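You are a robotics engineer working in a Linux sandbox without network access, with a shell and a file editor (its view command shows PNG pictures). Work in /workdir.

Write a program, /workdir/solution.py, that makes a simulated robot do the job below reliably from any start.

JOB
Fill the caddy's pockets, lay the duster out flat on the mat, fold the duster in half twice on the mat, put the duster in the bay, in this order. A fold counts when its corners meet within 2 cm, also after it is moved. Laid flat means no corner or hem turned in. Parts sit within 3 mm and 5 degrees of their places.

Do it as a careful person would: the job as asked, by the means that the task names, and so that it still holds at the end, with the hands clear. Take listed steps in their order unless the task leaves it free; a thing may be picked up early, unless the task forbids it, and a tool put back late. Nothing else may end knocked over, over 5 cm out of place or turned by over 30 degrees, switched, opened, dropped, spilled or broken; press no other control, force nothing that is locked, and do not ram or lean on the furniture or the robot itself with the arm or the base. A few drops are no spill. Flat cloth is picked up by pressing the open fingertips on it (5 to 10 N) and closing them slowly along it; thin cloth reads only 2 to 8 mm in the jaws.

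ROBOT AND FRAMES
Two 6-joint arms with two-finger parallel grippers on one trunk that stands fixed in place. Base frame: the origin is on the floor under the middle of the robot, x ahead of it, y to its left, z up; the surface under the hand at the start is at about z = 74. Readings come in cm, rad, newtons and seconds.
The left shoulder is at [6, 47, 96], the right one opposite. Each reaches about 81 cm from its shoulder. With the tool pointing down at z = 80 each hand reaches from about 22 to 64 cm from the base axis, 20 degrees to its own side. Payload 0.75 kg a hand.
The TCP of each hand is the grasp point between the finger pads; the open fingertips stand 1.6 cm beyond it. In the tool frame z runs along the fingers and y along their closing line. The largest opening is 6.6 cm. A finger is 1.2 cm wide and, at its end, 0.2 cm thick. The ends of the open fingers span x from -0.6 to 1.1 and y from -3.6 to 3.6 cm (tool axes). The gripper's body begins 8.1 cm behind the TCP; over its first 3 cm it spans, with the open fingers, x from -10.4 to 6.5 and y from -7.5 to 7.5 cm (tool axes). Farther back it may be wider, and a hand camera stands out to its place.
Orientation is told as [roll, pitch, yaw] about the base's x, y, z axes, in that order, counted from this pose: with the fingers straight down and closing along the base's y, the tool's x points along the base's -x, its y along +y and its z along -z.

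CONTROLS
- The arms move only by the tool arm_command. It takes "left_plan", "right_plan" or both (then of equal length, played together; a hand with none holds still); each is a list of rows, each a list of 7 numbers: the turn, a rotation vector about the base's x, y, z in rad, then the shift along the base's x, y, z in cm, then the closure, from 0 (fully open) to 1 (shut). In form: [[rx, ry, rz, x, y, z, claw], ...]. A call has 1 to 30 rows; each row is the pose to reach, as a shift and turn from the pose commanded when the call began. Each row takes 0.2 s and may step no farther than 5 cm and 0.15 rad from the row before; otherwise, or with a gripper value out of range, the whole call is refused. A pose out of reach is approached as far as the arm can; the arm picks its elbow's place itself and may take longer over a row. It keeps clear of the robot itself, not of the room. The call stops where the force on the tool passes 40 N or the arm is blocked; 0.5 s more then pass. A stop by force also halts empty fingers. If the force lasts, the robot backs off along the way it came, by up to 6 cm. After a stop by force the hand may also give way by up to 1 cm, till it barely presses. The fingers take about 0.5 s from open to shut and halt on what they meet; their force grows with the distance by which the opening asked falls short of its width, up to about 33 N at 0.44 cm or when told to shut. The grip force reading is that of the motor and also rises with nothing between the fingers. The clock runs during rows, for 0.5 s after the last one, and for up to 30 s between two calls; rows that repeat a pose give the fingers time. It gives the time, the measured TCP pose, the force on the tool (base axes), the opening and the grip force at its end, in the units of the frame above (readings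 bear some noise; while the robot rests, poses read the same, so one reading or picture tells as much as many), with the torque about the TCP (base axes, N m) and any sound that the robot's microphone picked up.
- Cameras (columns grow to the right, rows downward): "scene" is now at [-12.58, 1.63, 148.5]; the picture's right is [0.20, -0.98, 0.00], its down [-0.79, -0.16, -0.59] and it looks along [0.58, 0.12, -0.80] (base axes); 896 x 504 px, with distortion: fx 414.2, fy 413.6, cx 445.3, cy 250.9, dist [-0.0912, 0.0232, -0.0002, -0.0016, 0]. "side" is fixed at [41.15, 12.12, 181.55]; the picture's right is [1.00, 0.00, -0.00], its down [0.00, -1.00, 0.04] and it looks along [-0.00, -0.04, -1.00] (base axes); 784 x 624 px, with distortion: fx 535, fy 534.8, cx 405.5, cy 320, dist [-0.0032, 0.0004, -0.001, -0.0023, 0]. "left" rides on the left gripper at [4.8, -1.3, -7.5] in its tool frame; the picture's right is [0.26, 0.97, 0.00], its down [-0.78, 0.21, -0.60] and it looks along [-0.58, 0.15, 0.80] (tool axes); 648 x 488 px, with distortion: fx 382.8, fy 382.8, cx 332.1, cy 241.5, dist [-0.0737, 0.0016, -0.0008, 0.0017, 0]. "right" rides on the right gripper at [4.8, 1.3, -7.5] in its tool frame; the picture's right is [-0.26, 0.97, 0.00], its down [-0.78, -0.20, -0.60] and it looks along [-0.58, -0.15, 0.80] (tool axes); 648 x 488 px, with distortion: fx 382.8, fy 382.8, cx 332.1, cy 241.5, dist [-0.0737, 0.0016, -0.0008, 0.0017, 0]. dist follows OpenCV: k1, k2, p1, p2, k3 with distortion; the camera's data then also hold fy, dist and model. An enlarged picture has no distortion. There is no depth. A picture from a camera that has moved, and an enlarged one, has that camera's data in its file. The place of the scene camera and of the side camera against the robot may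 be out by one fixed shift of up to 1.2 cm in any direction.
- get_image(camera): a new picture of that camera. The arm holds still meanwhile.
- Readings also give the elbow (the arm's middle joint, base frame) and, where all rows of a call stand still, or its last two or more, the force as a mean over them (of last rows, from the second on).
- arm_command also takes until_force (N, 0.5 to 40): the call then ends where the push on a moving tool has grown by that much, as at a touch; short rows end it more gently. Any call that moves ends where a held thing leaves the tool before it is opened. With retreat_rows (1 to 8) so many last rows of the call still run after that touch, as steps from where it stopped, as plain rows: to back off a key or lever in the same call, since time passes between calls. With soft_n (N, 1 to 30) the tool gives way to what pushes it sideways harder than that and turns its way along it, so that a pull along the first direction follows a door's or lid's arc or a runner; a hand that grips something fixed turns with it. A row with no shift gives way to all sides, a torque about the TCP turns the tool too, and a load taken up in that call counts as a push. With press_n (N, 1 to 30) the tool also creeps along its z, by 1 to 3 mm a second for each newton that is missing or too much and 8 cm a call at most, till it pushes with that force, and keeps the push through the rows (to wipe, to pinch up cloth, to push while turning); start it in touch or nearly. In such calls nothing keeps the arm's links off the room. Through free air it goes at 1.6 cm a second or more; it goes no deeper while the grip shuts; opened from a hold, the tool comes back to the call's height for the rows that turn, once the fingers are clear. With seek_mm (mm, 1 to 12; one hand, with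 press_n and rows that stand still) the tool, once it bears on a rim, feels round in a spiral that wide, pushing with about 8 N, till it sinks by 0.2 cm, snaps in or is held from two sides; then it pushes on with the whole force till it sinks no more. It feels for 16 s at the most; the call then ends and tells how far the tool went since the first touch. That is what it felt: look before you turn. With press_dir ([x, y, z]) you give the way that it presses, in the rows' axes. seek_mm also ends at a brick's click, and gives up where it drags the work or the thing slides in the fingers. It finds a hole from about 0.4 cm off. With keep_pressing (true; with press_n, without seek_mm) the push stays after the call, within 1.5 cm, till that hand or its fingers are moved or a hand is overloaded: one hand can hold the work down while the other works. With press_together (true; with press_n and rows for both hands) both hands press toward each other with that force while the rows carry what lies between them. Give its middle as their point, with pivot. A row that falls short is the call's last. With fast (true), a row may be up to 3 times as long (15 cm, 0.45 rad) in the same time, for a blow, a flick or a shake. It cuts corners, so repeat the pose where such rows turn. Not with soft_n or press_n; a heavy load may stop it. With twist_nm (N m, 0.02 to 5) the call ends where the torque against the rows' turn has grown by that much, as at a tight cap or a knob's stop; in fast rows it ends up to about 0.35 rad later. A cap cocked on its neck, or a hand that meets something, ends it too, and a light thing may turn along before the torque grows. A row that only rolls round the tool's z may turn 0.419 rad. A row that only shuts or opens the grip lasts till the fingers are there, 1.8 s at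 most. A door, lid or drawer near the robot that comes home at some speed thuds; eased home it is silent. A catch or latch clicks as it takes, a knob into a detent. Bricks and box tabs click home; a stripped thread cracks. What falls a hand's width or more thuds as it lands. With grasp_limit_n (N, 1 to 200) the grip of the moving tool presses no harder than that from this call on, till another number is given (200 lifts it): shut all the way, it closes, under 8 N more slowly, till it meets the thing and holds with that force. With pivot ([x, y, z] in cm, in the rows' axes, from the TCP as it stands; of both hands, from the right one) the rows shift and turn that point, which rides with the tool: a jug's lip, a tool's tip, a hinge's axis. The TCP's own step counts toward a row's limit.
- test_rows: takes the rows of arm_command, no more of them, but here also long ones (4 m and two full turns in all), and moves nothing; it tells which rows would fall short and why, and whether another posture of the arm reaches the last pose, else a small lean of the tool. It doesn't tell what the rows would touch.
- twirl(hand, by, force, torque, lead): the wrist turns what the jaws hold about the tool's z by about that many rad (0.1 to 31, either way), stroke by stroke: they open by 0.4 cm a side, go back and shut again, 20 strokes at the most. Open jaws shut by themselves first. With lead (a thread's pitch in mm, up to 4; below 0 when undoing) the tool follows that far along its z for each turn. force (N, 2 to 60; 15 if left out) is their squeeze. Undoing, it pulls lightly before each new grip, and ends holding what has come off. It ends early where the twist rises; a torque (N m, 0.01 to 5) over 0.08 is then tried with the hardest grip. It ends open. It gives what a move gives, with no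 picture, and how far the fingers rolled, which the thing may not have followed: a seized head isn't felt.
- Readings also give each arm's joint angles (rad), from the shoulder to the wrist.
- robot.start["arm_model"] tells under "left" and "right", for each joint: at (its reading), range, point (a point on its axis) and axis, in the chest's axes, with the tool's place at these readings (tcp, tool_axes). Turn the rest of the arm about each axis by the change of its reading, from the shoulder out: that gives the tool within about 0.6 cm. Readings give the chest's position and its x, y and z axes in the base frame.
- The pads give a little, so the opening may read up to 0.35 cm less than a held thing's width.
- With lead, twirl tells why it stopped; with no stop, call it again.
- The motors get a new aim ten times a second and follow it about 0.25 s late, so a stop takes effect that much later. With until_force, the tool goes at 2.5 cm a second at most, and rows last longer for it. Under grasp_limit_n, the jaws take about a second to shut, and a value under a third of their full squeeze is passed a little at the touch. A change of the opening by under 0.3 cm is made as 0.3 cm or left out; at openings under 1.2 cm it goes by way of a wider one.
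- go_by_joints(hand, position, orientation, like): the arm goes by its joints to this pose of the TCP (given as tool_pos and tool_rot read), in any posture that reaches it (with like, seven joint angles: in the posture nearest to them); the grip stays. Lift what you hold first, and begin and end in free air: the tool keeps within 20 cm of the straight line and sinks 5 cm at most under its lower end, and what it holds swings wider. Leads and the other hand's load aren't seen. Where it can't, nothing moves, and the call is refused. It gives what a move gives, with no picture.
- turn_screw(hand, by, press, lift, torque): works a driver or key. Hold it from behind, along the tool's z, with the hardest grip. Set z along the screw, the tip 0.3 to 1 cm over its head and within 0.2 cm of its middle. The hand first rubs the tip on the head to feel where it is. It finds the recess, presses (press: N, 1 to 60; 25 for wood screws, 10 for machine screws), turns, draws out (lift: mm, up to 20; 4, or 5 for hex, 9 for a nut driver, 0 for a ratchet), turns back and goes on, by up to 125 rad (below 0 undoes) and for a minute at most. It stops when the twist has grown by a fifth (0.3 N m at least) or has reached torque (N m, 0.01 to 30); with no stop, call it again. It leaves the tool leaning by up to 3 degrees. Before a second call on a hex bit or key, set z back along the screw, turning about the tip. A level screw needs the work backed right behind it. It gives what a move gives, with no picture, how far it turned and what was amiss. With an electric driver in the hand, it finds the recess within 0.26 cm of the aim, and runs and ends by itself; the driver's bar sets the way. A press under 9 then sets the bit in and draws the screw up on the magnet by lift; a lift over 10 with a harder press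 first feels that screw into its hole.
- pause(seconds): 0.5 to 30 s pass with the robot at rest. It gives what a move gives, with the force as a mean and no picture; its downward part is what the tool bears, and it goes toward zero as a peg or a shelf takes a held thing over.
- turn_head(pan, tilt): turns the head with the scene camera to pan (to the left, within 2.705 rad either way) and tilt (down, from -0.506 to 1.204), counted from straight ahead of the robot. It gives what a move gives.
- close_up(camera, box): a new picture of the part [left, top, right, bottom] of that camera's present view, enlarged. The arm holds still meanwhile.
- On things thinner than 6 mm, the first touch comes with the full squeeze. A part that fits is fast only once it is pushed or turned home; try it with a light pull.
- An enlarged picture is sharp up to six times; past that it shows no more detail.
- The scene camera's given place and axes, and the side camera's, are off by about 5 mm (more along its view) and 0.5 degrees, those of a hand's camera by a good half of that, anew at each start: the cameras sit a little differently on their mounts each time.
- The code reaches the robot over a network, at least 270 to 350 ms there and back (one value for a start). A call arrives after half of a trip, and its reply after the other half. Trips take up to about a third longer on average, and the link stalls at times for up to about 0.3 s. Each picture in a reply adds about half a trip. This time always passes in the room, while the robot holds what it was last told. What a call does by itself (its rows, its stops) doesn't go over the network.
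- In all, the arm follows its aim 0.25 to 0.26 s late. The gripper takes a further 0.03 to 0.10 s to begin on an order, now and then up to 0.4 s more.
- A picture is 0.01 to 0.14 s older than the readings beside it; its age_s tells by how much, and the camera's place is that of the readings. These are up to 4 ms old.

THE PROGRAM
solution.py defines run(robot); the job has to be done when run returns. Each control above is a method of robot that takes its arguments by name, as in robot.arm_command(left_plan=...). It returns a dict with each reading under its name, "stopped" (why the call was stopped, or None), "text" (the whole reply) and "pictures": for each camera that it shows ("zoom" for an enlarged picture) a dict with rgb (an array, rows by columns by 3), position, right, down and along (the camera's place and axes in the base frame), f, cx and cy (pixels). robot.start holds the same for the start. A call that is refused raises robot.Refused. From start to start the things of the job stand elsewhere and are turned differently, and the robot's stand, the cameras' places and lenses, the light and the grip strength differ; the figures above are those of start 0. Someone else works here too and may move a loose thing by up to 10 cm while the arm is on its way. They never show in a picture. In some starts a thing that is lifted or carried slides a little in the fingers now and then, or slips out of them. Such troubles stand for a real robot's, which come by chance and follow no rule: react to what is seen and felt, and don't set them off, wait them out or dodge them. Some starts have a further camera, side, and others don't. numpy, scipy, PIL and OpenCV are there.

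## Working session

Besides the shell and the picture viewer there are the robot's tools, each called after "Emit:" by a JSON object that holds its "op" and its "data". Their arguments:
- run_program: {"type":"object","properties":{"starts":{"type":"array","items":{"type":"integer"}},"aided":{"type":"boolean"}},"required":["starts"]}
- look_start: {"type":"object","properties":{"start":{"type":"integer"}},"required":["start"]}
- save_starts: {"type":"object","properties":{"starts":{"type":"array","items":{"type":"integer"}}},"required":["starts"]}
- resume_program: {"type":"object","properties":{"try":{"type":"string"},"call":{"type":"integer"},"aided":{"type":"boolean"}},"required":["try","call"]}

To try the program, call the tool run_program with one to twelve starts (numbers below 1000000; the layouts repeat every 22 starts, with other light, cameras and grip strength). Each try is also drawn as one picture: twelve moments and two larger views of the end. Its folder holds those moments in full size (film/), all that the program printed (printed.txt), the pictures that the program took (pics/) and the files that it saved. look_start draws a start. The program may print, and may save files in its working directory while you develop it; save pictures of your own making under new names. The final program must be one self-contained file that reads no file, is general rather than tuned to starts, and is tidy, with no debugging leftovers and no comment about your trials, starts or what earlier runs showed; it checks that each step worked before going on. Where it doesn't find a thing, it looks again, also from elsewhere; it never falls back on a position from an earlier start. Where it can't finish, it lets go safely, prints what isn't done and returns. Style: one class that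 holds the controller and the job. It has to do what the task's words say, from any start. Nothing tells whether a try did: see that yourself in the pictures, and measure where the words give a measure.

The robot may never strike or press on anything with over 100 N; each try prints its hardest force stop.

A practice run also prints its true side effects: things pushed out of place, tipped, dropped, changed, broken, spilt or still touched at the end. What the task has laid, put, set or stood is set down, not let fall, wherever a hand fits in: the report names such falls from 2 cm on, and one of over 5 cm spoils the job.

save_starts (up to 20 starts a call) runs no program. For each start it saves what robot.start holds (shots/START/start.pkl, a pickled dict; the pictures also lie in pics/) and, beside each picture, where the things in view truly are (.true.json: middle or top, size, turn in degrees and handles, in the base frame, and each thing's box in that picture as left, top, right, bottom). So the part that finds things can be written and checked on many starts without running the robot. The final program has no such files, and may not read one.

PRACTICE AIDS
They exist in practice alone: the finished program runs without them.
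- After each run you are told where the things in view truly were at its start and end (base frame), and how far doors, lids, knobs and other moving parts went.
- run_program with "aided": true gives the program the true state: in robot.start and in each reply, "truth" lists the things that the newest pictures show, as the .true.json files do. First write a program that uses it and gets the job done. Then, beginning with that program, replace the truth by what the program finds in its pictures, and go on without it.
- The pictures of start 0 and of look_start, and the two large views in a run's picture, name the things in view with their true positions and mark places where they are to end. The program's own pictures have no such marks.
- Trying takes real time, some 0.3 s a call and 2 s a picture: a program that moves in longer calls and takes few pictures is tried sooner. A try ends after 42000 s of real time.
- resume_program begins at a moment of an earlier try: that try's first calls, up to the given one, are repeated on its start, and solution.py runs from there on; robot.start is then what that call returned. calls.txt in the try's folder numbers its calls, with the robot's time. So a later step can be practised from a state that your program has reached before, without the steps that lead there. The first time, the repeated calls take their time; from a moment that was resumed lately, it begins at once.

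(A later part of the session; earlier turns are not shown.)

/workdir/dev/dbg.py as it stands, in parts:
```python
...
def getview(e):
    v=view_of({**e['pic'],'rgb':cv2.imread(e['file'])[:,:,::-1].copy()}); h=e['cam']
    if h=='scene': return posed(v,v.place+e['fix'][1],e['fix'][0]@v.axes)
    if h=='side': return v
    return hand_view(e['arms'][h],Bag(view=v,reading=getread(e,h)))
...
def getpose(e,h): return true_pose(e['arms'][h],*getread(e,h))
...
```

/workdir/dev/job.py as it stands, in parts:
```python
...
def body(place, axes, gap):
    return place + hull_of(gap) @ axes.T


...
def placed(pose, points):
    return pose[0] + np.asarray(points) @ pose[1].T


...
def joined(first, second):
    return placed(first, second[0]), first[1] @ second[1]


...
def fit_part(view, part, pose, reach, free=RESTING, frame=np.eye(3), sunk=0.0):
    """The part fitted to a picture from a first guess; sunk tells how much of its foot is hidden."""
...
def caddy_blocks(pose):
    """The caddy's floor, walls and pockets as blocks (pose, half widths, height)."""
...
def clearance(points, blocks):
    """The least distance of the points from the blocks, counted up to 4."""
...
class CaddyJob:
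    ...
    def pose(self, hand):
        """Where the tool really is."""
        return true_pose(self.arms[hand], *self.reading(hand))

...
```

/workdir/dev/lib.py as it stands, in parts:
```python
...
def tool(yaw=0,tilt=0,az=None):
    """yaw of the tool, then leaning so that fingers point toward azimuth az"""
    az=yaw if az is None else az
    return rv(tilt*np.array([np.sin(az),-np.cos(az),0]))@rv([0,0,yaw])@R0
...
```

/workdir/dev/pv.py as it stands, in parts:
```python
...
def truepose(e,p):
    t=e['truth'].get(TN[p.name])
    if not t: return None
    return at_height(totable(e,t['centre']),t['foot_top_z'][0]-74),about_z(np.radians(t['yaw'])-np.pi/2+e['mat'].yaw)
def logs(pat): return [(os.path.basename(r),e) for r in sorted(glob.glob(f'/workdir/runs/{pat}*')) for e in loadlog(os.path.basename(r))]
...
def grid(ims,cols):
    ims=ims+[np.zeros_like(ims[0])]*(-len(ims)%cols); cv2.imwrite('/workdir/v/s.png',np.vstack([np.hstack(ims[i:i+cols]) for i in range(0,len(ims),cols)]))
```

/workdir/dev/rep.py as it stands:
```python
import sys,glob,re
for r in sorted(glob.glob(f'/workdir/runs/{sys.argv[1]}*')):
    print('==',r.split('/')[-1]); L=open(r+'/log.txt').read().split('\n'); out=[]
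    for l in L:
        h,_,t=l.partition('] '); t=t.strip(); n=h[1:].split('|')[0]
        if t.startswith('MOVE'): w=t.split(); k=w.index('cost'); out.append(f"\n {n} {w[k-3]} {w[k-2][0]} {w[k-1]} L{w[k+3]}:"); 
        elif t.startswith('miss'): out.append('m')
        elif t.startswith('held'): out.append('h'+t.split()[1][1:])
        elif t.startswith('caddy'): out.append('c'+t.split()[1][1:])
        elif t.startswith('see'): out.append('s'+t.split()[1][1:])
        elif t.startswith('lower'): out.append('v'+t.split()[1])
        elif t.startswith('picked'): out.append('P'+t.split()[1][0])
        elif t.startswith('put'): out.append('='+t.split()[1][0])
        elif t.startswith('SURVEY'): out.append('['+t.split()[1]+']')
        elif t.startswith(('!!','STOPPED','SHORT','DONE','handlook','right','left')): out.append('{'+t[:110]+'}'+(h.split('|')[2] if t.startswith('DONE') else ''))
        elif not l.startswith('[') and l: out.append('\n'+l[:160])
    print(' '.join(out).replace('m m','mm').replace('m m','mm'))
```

Emit:
{"op": "run_program", "data": {"starts": [3,7,9,10,1,5], "aided": true}}

```text
start 3: the program ran to its end; ended at 426 s after 214 calls; force stops 3, the hardest at 42 N; side effects: none; picture: runs/027_start3/film.png
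truly, at the start (base frame, cm): lens cleaner bottle middle [57.7, -6.5, 78.8], turned 148.0 degrees; pocket line tester middle [34.4, -17.9, 77.4], turned 72.0 degrees; pocket torch middle [58.2, -14.6, 77.8], turned 102.0 degrees; fuse case middle [32.9, -11.2, 75.8], turned -15.0 degrees; spare lock relay middle [40.9, -9.8, 75.9], turned -101.0 degrees; spare push switch middle [65.4, -13.9, 75.8], turned -63.0 degrees; small screw pot middle [45.6, -17.2, 76.0], turned 21.0 degrees; duster middle [52.7, 37.3, 76.1], its own corners [[55.0, 45.1, 74.1], [53.0, 38.5, 74.1], [44.2, 28.7, 74.1], [57.8, 33.1, 76.4]], 24% lying open; mat top [49.6, 14.0, 74.0], turned -90.0 degrees; bay top [55.6, -32.5, 74.4], turned -90.0 degrees
truly, at the end (base frame, cm): lens cleaner bottle middle [41.9, -26.2, 79.2], turned 59.0 degrees; pocket line tester middle [42.0, -32.9, 77.8], turned 91.0 degrees; pocket torch middle [42.1, -39.8, 78.2], turned 43.0 degrees; fuse case middle [35.2, -25.7, 76.2], turned -89.0 degrees; spare lock relay middle [35.2, -31.0, 76.3], turned -89.0 degrees; spare push switch middle [35.4, -35.4, 76.2], turned -137.0 degrees; small screw pot middle [35.5, -40.4, 76.4], turned -172.0 degrees; duster middle [52.7, 37.3, 76.1], its own corners [[55.0, 45.1, 74.1], [53.0, 38.5, 74.1], [44.2, 28.7, 74.1], [57.8, 33.1, 76.4]], 24% lying open; mat top [49.6, 14.0, 74.0], turned -90.0 degrees; bay top [55.0, -32.7, 74.4], turned -89.0 degrees; service caddy middle [48.1, -32.9, 75.2], turned -89.0 degrees

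start 7: the program ran to its end; ended at 322 s after 159 calls; force stops 0; side effects: none; picture: runs/027_start7/film.png
truly, at the start (base frame, cm): lens cleaner bottle middle [59.5, -10.6, 78.8], turned -138.0 degrees; pocket line tester middle [46.4, -14.8, 77.4], turned -9.0 degrees; pocket torch middle [38.8, -22.0, 77.8], turned -135.0 degrees; fuse case middle [52.8, -12.8, 75.8], turned 86.0 degrees; spare lock relay middle [37.9, -13.3, 75.9], turned 66.0 degrees; spare push switch middle [64.7, -23.0, 75.8], turned -119.0 degrees; small screw pot middle [51.3, -21.6, 76.1], turned -89.0 degrees; duster middle [53.2, 27.9, 76.1], its own corners [[57.1, 35.8, 74.1], [55.0, 26.6, 74.1], [46.3, 16.5, 74.1], [56.5, 23.4, 74.1]], 22% lying open; mat top [49.6, 9.0, 74.0], turned -90.0 degrees; bay top [55.6, -37.5, 74.4], turned -90.0 degrees
truly, at the end (base frame, cm): lens cleaner bottle middle [43.4, -30.4, 79.2], turned 131.0 degrees; pocket line tester middle [43.4, -37.2, 77.8], turned -90.0 degrees; pocket torch middle [43.5, -44.0, 78.2], turned -136.0 degrees; fuse case middle [36.8, -29.7, 76.2], turned -90.0 degrees; spare lock relay middle [36.9, -35.1, 76.3], turned 91.0 degrees; spare push switch middle [36.9, -39.5, 76.2], turned 118.0 degrees; small screw pot middle [36.9, -44.5, 76.4], turned -116.0 degrees; duster middle [53.2, 27.9, 76.1], its own corners [[57.1, 35.8, 74.1], [55.0, 26.6, 74.1], [46.3, 16.5, 74.1], [56.5, 23.4, 74.1]], 22% lying open; mat top [49.6, 9.0, 74.0], turned -90.0 degrees; bay top [56.5, -37.2, 74.4], turned -90.0 degrees; service caddy middle [49.6, -37.2, 75.2], turned -90.0 degrees

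start 9: the program ran to its end; ended at 259 s after 138 calls; force stops 0; side effects: none; picture: runs/027_start9/film.png
truly, at the start (base frame, cm): lens cleaner bottle middle [56.5, -36.7, 78.8], turned 165.0 degrees; pocket line tester middle [27.2, -33.4, 77.4], turned 69.0 degrees; pocket torch middle [35.5, -31.1, 77.8], turned 45.0 degrees; fuse case middle [42.3, -34.2, 75.8], turned 6.0 degrees; spare lock relay middle [41.6, -25.8, 75.9], turned 62.0 degrees; spare push switch middle [48.1, -28.5, 75.8], turned -164.0 degrees; small screw pot middle [50.2, -36.2, 76.0], turned -158.0 degrees; duster middle [39.4, 13.9, 75.5], its own corners [[44.1, 20.2, 74.1], [40.2, 14.9, 74.1], [29.0, 5.1, 74.1], [29.5, 14.5, 74.1]], 28% lying open; mat top [39.6, -6.0, 74.0], turned -90.0 degrees; bay top [45.6, -52.5, 74.4], turned -90.0 degrees; service caddy middle [38.8, -52.5, 75.2], turned -90.0 degrees; leaflet middle [74.3, -35.7, 87.3], turned -87.0 degrees
truly, at the end (base frame, cm): lens cleaner bottle middle [32.6, -45.8, 79.2], turned 164.0 degrees; pocket line tester middle [32.6, -52.5, 77.8], turned 89.0 degrees; pocket torch middle [32.5, -59.3, 78.2], turned 44.0 degrees; fuse case middle [26.0, -45.1, 76.2], turned -90.0 degrees; spare lock relay middle [26.0, -50.3, 76.3], turned 89.0 degrees; spare push switch middle [25.9, -54.9, 76.2], turned 45.0 degrees; small screw pot middle [25.9, -59.9, 76.4], turned 171.0 degrees; duster middle [39.4, 13.9, 75.5], its own corners [[44.1, 20.2, 74.1], [40.2, 14.9, 74.1], [29.0, 5.1, 74.1], [29.5, 14.5, 74.1]], 28% lying open; mat top [39.6, -6.0, 74.0], turned -90.0 degrees; bay top [45.6, -52.5, 74.4], turned -90.0 degrees; service caddy middle [38.7, -52.5, 75.2], turned -90.0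 degrees

start 10: the program ran to its end; ended at 286 s after 139 calls; force stops 0; side effects: none; picture: runs/027_start10/film.png
truly, at the start (base frame, cm): lens cleaner bottle middle [61.5, -38.7, 78.8], turned 29.0 degrees; pocket line tester middle [45.7, -34.6, 77.4], turned -109.0 degrees; pocket torch middle [37.1, -32.2, 77.8], turned -14.0 degrees; fuse case middle [31.1, -37.2, 75.8], turned 63.0 degrees; spare lock relay middle [45.7, -40.9, 75.9], turned -56.0 degrees; spare push switch middle [55.4, -42.5, 75.8], turned -163.0 degrees; small screw pot middle [39.2, -42.2, 76.0], turned -98.0 degrees; duster middle [38.5, 9.7, 75.9], its own corners [[43.8, 17.6, 74.1], [40.8, 9.6, 74.1], [26.8, 6.2, 74.1], [40.3, 2.4, 75.1]], 24% lying open; mat top [44.6, -11.0, 74.0], turned -90.0 degrees; bay top [50.6, -57.5, 74.4], turned -90.0 degrees; service caddy middle [43.8, -57.5, 75.2], turned -90.0 degrees
truly, at the end (base frame, cm): lens cleaner bottle middle [37.5, -50.8, 79.2], turned -91.0 degrees; pocket line tester middle [37.6, -57.5, 77.8], turned 90.0 degrees; pocket torch middle [37.6, -64.4, 78.2], turned -14.0 degrees; fuse case middle [31.0, -50.1, 76.2], turned -91.0 degrees; spare lock relay middle [31.0, -55.4, 76.3], turned -90.0 degrees; spare push switch middle [31.0, -60.0, 76.2], turned 76.0 degrees; small screw pot middle [30.9, -64.9, 76.4], turned -38.0 degrees; duster middle [38.5, 9.7, 75.9], its own corners [[43.8, 17.6, 74.1], [40.8, 9.6, 74.1], [26.8, 6.2, 74.1], [40.3, 2.4, 75.1]], 24% lying open; mat top [44.6, -11.0, 74.0], turned -90.0 degrees; bay top [50.6, -57.5, 74.4], turned -90.0 degrees; service caddy middle [43.8, -57.5, 75.2], turned -90.0 degrees

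start 1: the program ran to its end; ended at 366 s after 170 calls; force stops 0; side effects: none; picture: runs/027_start1/film.png
truly, at the start (base frame, cm): lens cleaner bottle middle [65.9, -10.8, 78.8], turned -152.0 degrees; pocket line tester middle [49.2, -17.9, 77.4], turned 159.0 degrees; pocket torch middle [50.5, -6.4, 77.8], turned -133.0 degrees; fuse case middle [41.7, -13.3, 75.8], turned 16.0 degrees; spare lock relay middle [34.7, -16.5, 75.9], turned -102.0 degrees; spare push switch middle [56.0, -7.5, 75.8], turned 24.0 degrees; small screw pot middle [43.7, -5.9, 76.0], turned -73.0 degrees; duster middle [46.2, 41.7, 75.7], its own corners [[47.1, 49.8, 74.1], [47.5, 42.3, 74.1], [40.0, 30.0, 74.1], [52.2, 40.5, 75.5]], 24% lying open; mat top [49.6, 14.0, 74.0], turned -90.0 degrees; bay top [55.6, -32.5, 74.4], turned -90.0 degrees; service caddy middle [48.8, -32.5, 75.2], turned -90.0 degrees
truly, at the end (base frame, cm): lens cleaner bottle middle [43.1, -25.4, 79.2], turned 133.0 degrees; pocket line tester middle [43.2, -32.1, 77.8], turned 90.0 degrees; pocket torch middle [43.1, -39.0, 78.2], turned 152.0 degrees; fuse case middle [36.5, -24.8, 76.2], turned 90.0 degrees; spare lock relay middle [36.5, -30.0, 76.3], turned 89.0 degrees; spare push switch middle [36.5, -34.5, 76.2], turned -32.0 degrees; small screw pot middle [36.5, -39.5, 76.4], turned 140.0 degrees; duster middle [46.2, 41.7, 75.7], its own corners [[47.1, 49.8, 74.1], [47.5, 42.3, 74.1], [40.0, 30.0, 74.1], [52.2, 40.5, 75.5]], 24% lying open; mat top [49.6, 14.0, 74.0], turned -90.0 degrees; bay top [56.2, -32.3, 74.4], turned -90.0 degrees; service caddy middle [49.3, -32.2, 75.2], turned -90.0 degrees

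start 5: the program ran to its end; ended at 366 s after 179 calls; force stops 0; side effects: none; picture: runs/027_start5/film.png
truly, at the start (base frame, cm): lens cleaner bottle middle [40.8, -6.6, 78.8], turned 50.0 degrees; pocket line tester middle [60.6, -12.1, 77.4], turned -82.0 degrees; pocket torch middle [66.1, -11.8, 77.8], turned 157.0 degrees; fuse case middle [33.2, -13.5, 75.8], turned 170.0 degrees; spare lock relay middle [58.1, -18.4, 75.9], turned 130.0 degrees; spare push switch middle [59.2, -5.6, 75.8], turned -170.0 degrees; small screw pot middle [47.3, -16.8, 76.1], turned -74.0 degrees; duster middle [53.5, 36.7, 76.1], its own corners [[56.6, 45.7, 74.1], [56.4, 36.4, 74.1], [46.2, 26.1, 74.1], [56.8, 31.8, 75.4]], 22% lying open; mat top [49.6, 14.0, 74.0], turned -90.0 degrees; bay top [55.6, -32.5, 74.4], turned -90.0 degrees
truly, at the end (base frame, cm): lens cleaner bottle middle [42.4, -25.7, 79.2], turned 53.0 degrees; pocket line tester middle [42.5, -32.5, 77.8], turned 91.0 degrees; pocket torch middle [42.5, -39.4, 78.2], turned 51.0 degrees; fuse case middle [35.8, -25.2, 76.2], turned 90.0 degrees; spare lock relay middle [35.8, -30.5, 76.3], turned -90.0 degrees; spare push switch middle [35.9, -34.9, 76.2], turned 159.0 degrees; small screw pot middle [35.9, -40.0, 76.4], turned -74.0 degrees; duster middle [53.5, 36.7, 76.1], its own corners [[56.6, 45.7, 74.1], [56.4, 36.4, 74.1], [46.2, 26.1, 74.1], [56.8, 31.8, 75.4]], 22% lying open; mat top [49.6, 14.0, 74.0], turned -90.0 degrees; bay top [55.5, -32.5, 74.4], turned -90.0 degrees; service caddy middle [48.7, -32.5, 75.2], turned -90.0 degrees
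```

```bash
cd /workdir; python3 dev/rep.py 027
```

```text
== 027_start1
{right True 8 0.31 [ 0.43  0.26 -0.49 -0.16 -2.48  1.25] [-1.24 -0.78 -0.05  0.2  -0.18 -0.68] [-0.    0.32  0.} {left True 8 0.45 [-1.47 -0.48  0.64  3.4   1.02  0.22] [-0.05 -0.4   0.02 -0.31 -0.05  0.19] [0.2  0.26 0.01]} [uuuuuuu] 
 40 pot r seat L0: s.54 s.56 PT h.72 c.34 mm h.69 c.37 m v0.04 v0.12 =T [Suuuuuu] 
 57 switch r seat L-22: s.88 s.94 PT h.94 c.47 mmmm v0.00 v0.52 =T [SSuuuuu] 
 76 relay r seat L0: s.00 s.88 PT h.65 c.38 mmmm v-0.03 v0.01 =T [SSSuuuu] 
 96 case r seat L0: s.62 s.69 PT h.49 c.31 mm v0.06 v-0.00 =T [SSSSuuu] 
 112 torch r seat L-7: s.71 s.69 PT h.75 c.31 mm h.73 c.29 mmmm v0.01 v0.15 =T [SSSSSuu] 
 133 tester r seat L0: s.86 s.85 PT h.92 c.22 mmm h.90 c.25 m v-0.10 v0.13 =T [SSSSSSu] 
 150 cleaner r seat L-38: s.67 s.67 PT h.69 c.40 mmmm h.66 c.39 m v0.02 v-0.15 =T [SSSSSSS] {DONE True}t365
== 027_start10
[uuuuuuu] 
 3 pot r seat L0: s.43 s.50 PT h.70 c.47 mmmm h.74 c.43 m v-0.07 v-0.01 =T [Suuuuuu] 
 21 switch r seat L0: s.84 s.77 PT h.77 c.39 mm v-0.02 v0.18 =T [SSuuuuu] 
 35 relay r seat L0: s.94 s.92 PT h.57 c.38 mmmm h.62 c.38 m v-0.05 v-0.03 =T [SSSuuuu] 
 53 case r seat L0: s.86 s.00 PF {handlook {'fuse case'}} [SSSuuuu] 
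 63 case r seat L0: s.83 s.76 PT h.44 c.35 mmmm h.51 c.29 mmmm v0.01 v0.04 =T [SSSSuuu] 
 84 torch r seat L0: s.76 s.78 PT h.66 c.26 mm h.72 c.27 m v0.12 v0.11 =T [SSSSSuu] 
 99 tester r seat L0: s.90 s.89 PT h.89 c.20 mmmm h.86 c.24 m v-0.06 v0.20 =T [SSSSSSu] 
 118 cleaner r seat L0: s.56 s.63 PT h.58 c.46 mmmm h.53 c.42 m v0.06 v-0.02 =T [SSSSSSS] {DONE True}t285
== 027_start3
[uuuuuuu] 
 3 pot r seat L0: s.46 s.50 PT h.68 c.65 mmmm h.65 c.59 mmmm v0.07 v-0.06 =T [Suuuuuu] 
 27 switch r seat L-22: s.94 s.98 PT h.90 c.44 mm h.92 c.45 mmmm v-0.02 v0.96 h.90 c.47 mm h.91 c.46 m v0.01 v0.97 {STOPPED stopped in row 1 (right hand): the force on the tool passed its limit at 40 N (the readings are from a} h.90 c.43 mmm h.92 c.48 mmmm v0.01 v1.00 h.88 c.47 mm h.92 c.44 m v0.05 v0.97 h.89 c.44 mmm h.90 c.45 m v0.03 {STOPPED stopped in row 3 (right hand): the force on the tool passed its limit at 42 N (the readings are from a} v1.11 h.91 c.45 mm h.91 c.47 m v0.02 v0.99 {STOPPED stopped in row 1 (right hand): the force on the tool passed its limit at 40 N (the readings are from a} =F h.90 mm v0.15 =T [Suuuuuu] 
 94 switch r seat L-22: s.93 s.96 PT h.91 c.46 mmm h.93 c.46 mm v-0.11 v0.71 h.90 c.47 mmmm h.93 c.46 m v-0.16 v0.67 =T [SSuuuuu] 
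 122 relay r seat L0: s.00 s.98 PT h.85 c.37 mmmm h.86 c.35 m v0.07 v-0.00 =T [SSSuuuu] 
 140 case r seat L-15: s.89 s.91 PT h.73 c.47 mmm v-0.12 v0.16 =T [SSSSuuu] 
 158 torch r seat L-7: s.87 s.83 PT h.74 c.31 mm h.65 c.29 m v-0.04 v0.21 =T [SSSSSuu] 
 176 tester r seat L0: s.92 s.86 PT h.71 c.22 mmm h.81 c.24 mmmm h.79 c.23 mm v-0.12 v0.12 =T [SSSSSSu] 
 200 cleaner r seat L23: s.72 s.75 PT h.56 c.28 mm v0.07 v0.15 =T [SSSSSSS] {DONE True}t425
== 027_start5
{right True 8 0.39 [-0.84 -0.05 -0.67  2.15 -0.53 -0.53] [ 0.18  0.26 -0.16 -0.47  0.08  0.25] [-0.54 -0.12 -0.} {left True 8 0.20 [-0.4  -0.25  0.45  2.11  0.35 -1.28] [ 1.28  0.5   0.03  0.29 -0.46 -0.29] [ 0.35 -0.12  0.0} {handlook {'torch'}} [uuuuuuu] 
 43 pot r seat L0: s.49 s.71 PT h.69 c.45 mmmm h.69 c.47 mmmm h.67 c.44 m v0.01 v0.04 =T [Suuuuuu] 
 66 switch r seat L53: s.38 s.38 PT h.67 c.47 mm h.70 c.40 m v0.02 v0.22 =T [SSuuuuu] 
 81 relay r seat L-7: s.89 s.97 PT h.94 c.32 mmmm h.93 c.32 m v-0.01 v0.04 =T [SSSuuuu] 
 100 case r seat L0: s.80 s.76 PT h.89 c.53 mmmm h.83 c.54 m v-0.06 v0.01 =T [SSSSuuu] 
 118 torch r seat L-38: s.73 s.68 PT h.82 c.41 mm h.75 c.43 mmmm v-0.05 v0.14 =T [SSSSSuu] 
 140 tester r seat L-22: s.93 s.98 PT h.98 c.34 mmm h.98 c.36 m v0.12 v0.12 =T [SSSSSSu] 
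 158 cleaner r seat L0: s.71 s.67 PT h.80 c.39 mmmm h.75 c.48 mmmm v0.10 v0.03 =T [SSSSSSS] {DONE True}t365
== 027_start7
[uuuuuuu] 
 3 pot r seat L0: s.48 s.59 PT h.68 c.26 mmmm h.66 c.30 m v0.04 v0.06 =T [Suuuuuu] 
 21 switch r seat L-15: s.85 s.86 PT h.84 c.54 mmmm h.79 c.54 mmmm v0.01 v0.31 =T [SSuuuuu] 
 46 relay r seat L0: s.99 s.84 PT h.46 c.43 mmmm h.46 c.39 m v0.01 v-0.05 =T [SSSuuuu] 
 63 case r aside L0: s.81 s.72 PT h.67 mmmm v0.27 =T [SSSuuuu] 
 81 case r seat L0: s.49 s.63 PT h.52 c.32 mmmm h.58 c.30 m v0.02 v-0.00 =T [SSSSuuu] 
 100 torch r seat L0: s.75 s.74 PT h.50 c.27 mmm h.59 c.27 m v0.01 v0.19 =T [SSSSSuu] 
 118 tester r seat L0: s.83 s.84 PT h.83 c.26 mmmm h.71 c.26 mmmm h.74 c.26 m v-0.01 v0.13 =T [SSSSSSu] 
 142 cleaner r seat L-22: s.54 s.69 PT h.64 c.37 mmm h.65 c.36 m v0.07 v-0.12 =T [SSSSSSS] {DONE True}t321
== 027_start9
[uuuuuuu] 
 3 pot r seat L0: s.55 s.51 PT h.67 c.46 mm h.68 c.46 m v0.04 v-0.07 =T [Suuuuuu] 
 20 switch r seat L0: s.75 s.64 PT h.62 c.44 mmmm h.66 c.39 mm v-0.01 v0.09 =T [SSuuuuu] 
 41 relay r seat L0: s.98 s.91 PT h.48 c.40 mmmm h.51 c.33 m v-0.09 v-0.02 =T [SSSuuuu] 
 60 case r seat L0: s.80 s.81 PT h.81 c.54 mmmm h.78 c.55 m v0.13 v-0.01 =T [SSSSuuu] 
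 79 torch r seat L0: s.80 s.84 PT h.63 c.23 mmmm h.67 c.27 mmm v-0.03 v0.15 =T [SSSSSuu] 
 99 tester r seat L0: s.97 s.79 PT h.92 c.19 mmmm h.92 c.22 mm v0.07 v0.27 =T [SSSSSSu] 
 118 cleaner r seat L0: s.60 s.55 PT h.56 c.49 mmmm h.55 c.46 m v0.01 v0.05 =T [SSSSSSS] {DONE True}t259
```

```bash
cd /workdir; grep "miss\|lower" runs/027_start9/log.txt | sed -n 4,26p | cut -d']' -f2- | cut -c1-70 | paste - - ; grep "lower" runs/027_start3/log.txt | sed -n 3,8p; cd dev; cat > t24.py <<'E'
from pv import *
ims=[]
for run,n in (('027_start3',40),('027_start3',105),('027_start1',66),('027_start7',36)):
    e=[e for r,e in logs(run) if e['tag']=='put push switch' and e['n']>=n and 'held2' in e][0]; v=getview(e); tool=getpose(e,'right'); p=PARTS[1]
    c=e['caddy']; pose=joined(tool,e['held2']); tgt=placed(c,[*p.pocket,FLOOR]); end=(tool[0]+tgt-pose[0],tool[1]); B=body(*end,e['read']['right_opening'])
    pot=((placed(c,[*PARTS[0].pocket,FLOOR]),c[1]),PARTS[0].half,4.1)
    print(run,e['n'],'z',tool[1][:,2],'y',tool[1][:,1],'held',e['held2'][0],'low %.2f'%(B[:,2].min()-74),'pot %.2f'%clearance(B,[pot]),[round(float(clearance(B,[b])),1) for b in caddy_blocks(c)])
    ims.append(v.rgb[:,:,::-1])
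grid(ims,2)
E
python3 t24.py
```

```text
   lower 0.04 F [0.9, -0.9, 1.5]	   lower -0.07 F [0.0, -1.8, 1.7]
     miss [-0.4   0.08  1.8 ] [-0.5  -0.64  0.97]	     miss [ 0.03 -0.12  0.08] [ 0.23  0.03 -0.23]
     miss [ 0.04 -0.21 -0.17] [-0.18 -0.14  0.12]	     miss [-0.07  0.16  0.14] [-0.04  0.15 -0.01]
     miss [-0.04  0.12  0.01] [-0.14 -0.12  0.05]	     miss [-0.06 -0.02 -0.05] [ 0.31  0.05 -0.16]
   lower -0.01 F [1.9, 0.5, 1.5]	   lower 0.09 F [-0.7, -1.1, 14.0]
     miss [-0.54  0.01  1.66] [-0.83 -0.12  1.  ]	     miss [-0.02  0.18 -0.1 ] [-0.1  -0.22 -0.19]
     miss [0.   0.16 0.08] [-0.03  0.38  0.29]	     miss [ 0.02 -0.04  0.05] [ 0.15 -0.05 -0.22]
     miss [-0.02 -0.06  0.05] [ 0.15 -0.05 -0.14]	   lower -0.09 F [0.4, 0.5, 1.4]
   lower -0.02 F [0.1, -0.3, 1.4]	     miss [-0.28  0.25  1.78] [1.13 0.48 0.72]
     miss [-0.11  0.05  0.06] [-0.14 -0.12  0.29]	     miss [ 0.17 -0.22  0.06] [ 0.14 -0.06 -0.04]
     miss [-0.16  0.06 -0.13] [ 0.05 -0.18 -0.25]	     miss [-0.01 -0.01 -0.11] [-0.14  0.37  0.28]
   lower 0.13 F [1.4, 2.1, 2.2]	
[45|p10|t95|r258]   lower -0.02 F [0.4, 0.2, 2.8]
[46|p10|t97|r262]   lower 0.96 F [-10.6, -1.8, 33.5]
[51|p12|t104|r286]   lower 0.01 F [-1.0, 0.3, 5.0]
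[52|p12|t105|r292]   lower 0.97 F [-12.3, -3.8, 37.4]
[63|p14|t124|r355]   lower 0.01 F [0.2, 1.6, 3.4]
[64|p14|t125|r359]   lower 1.00 F [-9.8, -1.7, 34.0]
027_start3 40 z [ 0.19 -0.32 -0.93] y [-0.86 -0.5  -0.  ] held [0.12 0.06 2.47] low 1.00 pot 1.94 [0.6, 1.7, -0.4, 0.4, 3.6, 4.0, 3.1, 4.0, 0.8, 4.0, 4.0, 4.0, 3.8]
027_start3 105 z [ 0.2  -0.31 -0.93] y [-0.86 -0.52 -0.01] held [0.15 0.08 2.82] low 1.30 pot 2.08 [0.9, 1.8, -0.2, 0.6, 3.7, 4.0, 3.3, 4.0, 0.9, 4.0, 4.0, 4.0, 4.0]
027_start1 68 z [ 0.17 -0.32 -0.93] y [-0.86 -0.51  0.02] held [-0.28 -0.02  2.82] low 1.46 pot 1.67 [1.1, 1.4, -0.3, 0.9, 4.0, 4.0, 3.1, 4.0, 1.1, 4.0, 4.0, 4.0, 4.0]
027_start7 37 z [ 0.06 -0.26 -0.96] y [-0.97 -0.24  0.  ] held [-0.21 -0.03  2.89] low 1.57 pot 1.94 [1.2, 1.7, -0.3, 1.4, 4.0, 4.0, 3.0, 4.0, 1.3, 4.0, 4.0, 4.0, 4.0]
```

View /workdir/v/s.png

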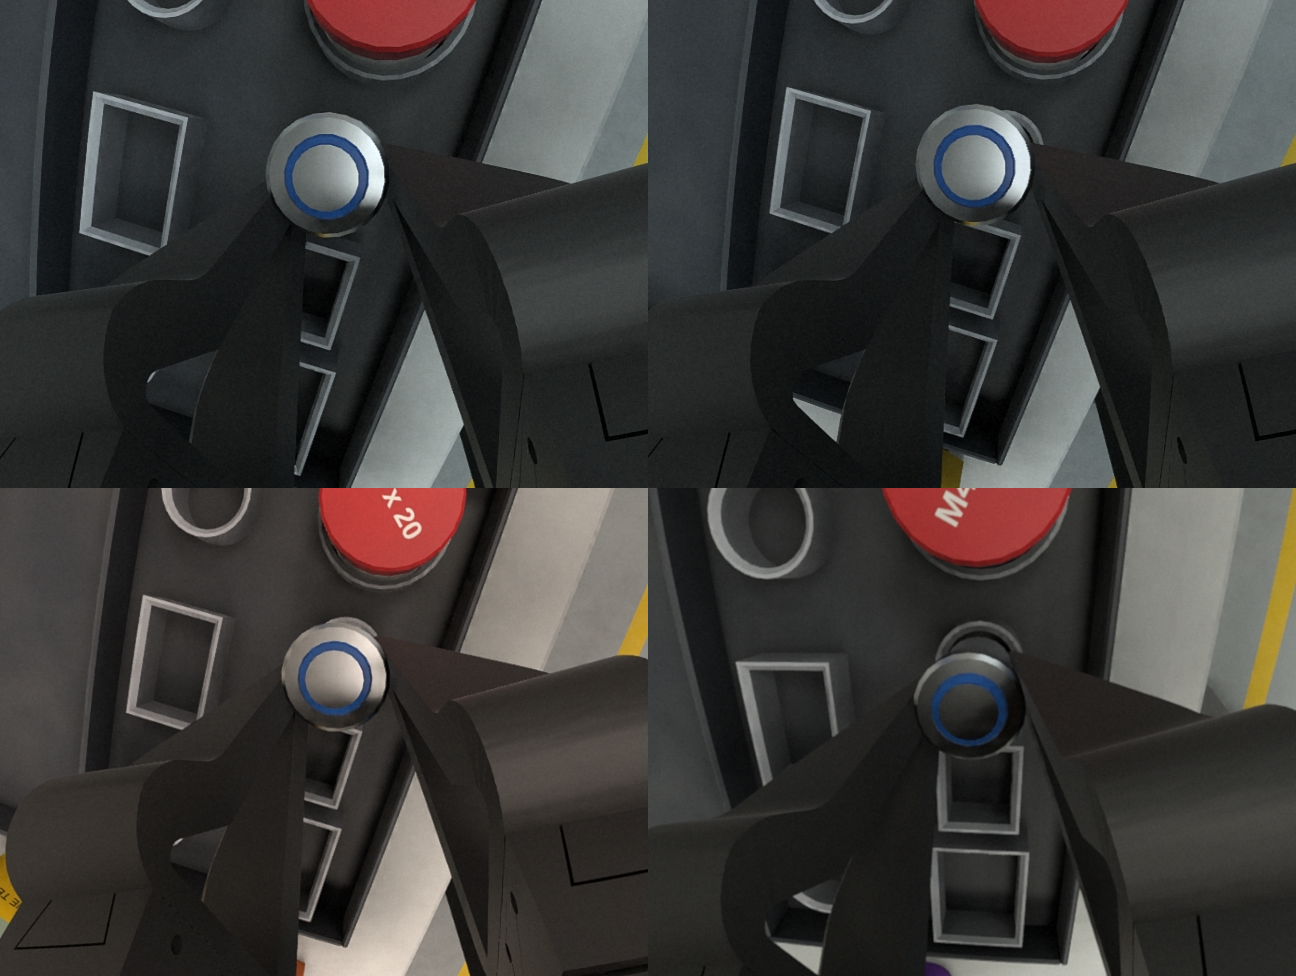

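```bash
cd /workdir; for s in 3 1 7 9 10 5; do grep -A9 "MOVE push" runs/027_start$s/log.txt | grep "picked\|held" | head -2 | cut -d']' -f2- | cut -c1-100 | paste - -; done; cd dev; cat > t25.py <<'E'
from pv import *
from collections import defaultdict
st=defaultdict(list); prev=None
L=logs('027')
for (r,e),(r2,e2) in zip(L,L[1:]):
    if (e['tag'] or '').startswith('pick') and (e2['tag'] or '').startswith('put') and 'held2' in e2:
        name=e['tag'][5:]; p=[q for q in PARTS if q.name==name][0]; v=getview(e); tp=truepose(e,p)
        a=fit_part(v,p,tp,.8); b=fit_part(v,p,a.pose,.5,LEVEL); t=getpose(e2,'right')
        st[name].append(f"{a.quality:.2f}/{b.quality:.2f} {b.pose[0][2]-a.pose[0][2]:+.2f} {(joined(t,e2['held2'])[0]-joined(t,e2['held'])[0])[2]:+.2f}")
for k,a in st.items(): print(k[:8].ljust(8),' | '.join(a))
E
python3 t25.py
```

```text
   picked True [ 0.72  0.   -0.9 ] 2.02 true [ 66.41 -13.15] foot 0.1 yaw -63.0 tilt 0	   held 0.90 [-0.08  0.03  0.09] 0.0
   picked True [ 0.46  0.   -0.58] 2.08 true [55.66 -8.15] foot 0.0 yaw 23.0 tilt 0	   held 0.94 [ 0.   -0.02  0.04] -0.0
   picked True [ 0.13  0.   -0.37] 2.11 true [ 65.64 -24.21] foot 0.0 yaw -118.0 tilt 1	   held 0.84 [ 0.01 -0.01  0.3 ] 0.0
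   picked True [ 0.13 -0.   -0.12] 2.18 true [ 47.9  -28.53] foot 0.0 yaw -164.0 tilt 3	   held 0.62 [ 0.05 -0.04  0.34] 0.0
   picked True [-0.04 -0.   -0.03] 2.33 true [ 54.45 -42.8 ] foot 0.0 yaw -163.0 tilt 0	   held 0.77 [ 0.17 -0.12  0.12] 0.0
   picked True [-0.05  0.   -0.03] 2.13 true [59.94 -5.47] foot 0.0 yaw -170.0 tilt 0	   held 0.67 [-0.74 -0.01  0.19] 0.0
screw po 0.55/0.75 -0.18 -0.12 | 0.46/0.62 -0.19 -0.09 | 0.51/0.73 -0.22 -0.04 | 0.71/0.71 -0.07 +0.13 | 0.59/0.65 -0.09 +0.13 | 0.50/0.66 +0.18 +0.24
push swi 0.94/0.94 +0.05 +0.04 | 0.77/0.75 +0.00 +0.12 | 0.98/0.97 +0.19 +0.09 | 0.95/0.97 +0.19 +0.20 | 0.40/0.35 +0.24 +0.18 | 0.85/0.91 +0.29 +0.30 | 0.63/0.77 +0.35 +0.34
lock rel 0.88/1.00 -0.21 -0.10 | 0.94/1.00 -0.18 -0.09 | 0.98/1.00 -0.17 +0.01 | 0.96/0.97 +0.09 +0.08 | 0.84/0.86 -0.12 +0.02 | 0.91/0.91 +0.07 +0.04
fuse cas 0.68/0.81 -0.20 -0.06 | 0.75/0.90 -0.19 -0.10 | 0.88/0.90 -0.13 -0.13 | 0.76/0.87 -0.14 -0.12 | 0.73/0.75 -0.01 -0.04 | 0.63/0.86 -0.20 -0.08 | 0.81/0.81 +0.08 +0.25
torch    0.66/0.70 -0.12 -0.03 | 0.80/0.80 -0.13 +0.06 | 0.84/0.83 +0.04 +0.07 | 0.67/0.76 +0.19 +0.48 | 0.76/0.75 -0.06 +0.18 | 0.84/0.86 +0.03 +0.21
line tes 0.85/0.96 -0.14 -0.06 | 0.89/0.97 -0.15 -0.07 | 0.86/0.97 -0.16 -0.08 | 0.98/0.98 +0.05 +0.13 | 0.84/0.85 -0.07 +0.04 | 0.80/0.82 -0.12 +0.03
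lens cle 0.67/0.80 -0.35 -0.33 | 0.65/0.72 -0.29 -0.14 | 0.74/0.72 -0.07 -0.09 | 0.70/0.75 -0.18 -2.30 | 0.68/0.68 -0.02 -0.15 | 0.57/0.64 +0.16 +0.25
```

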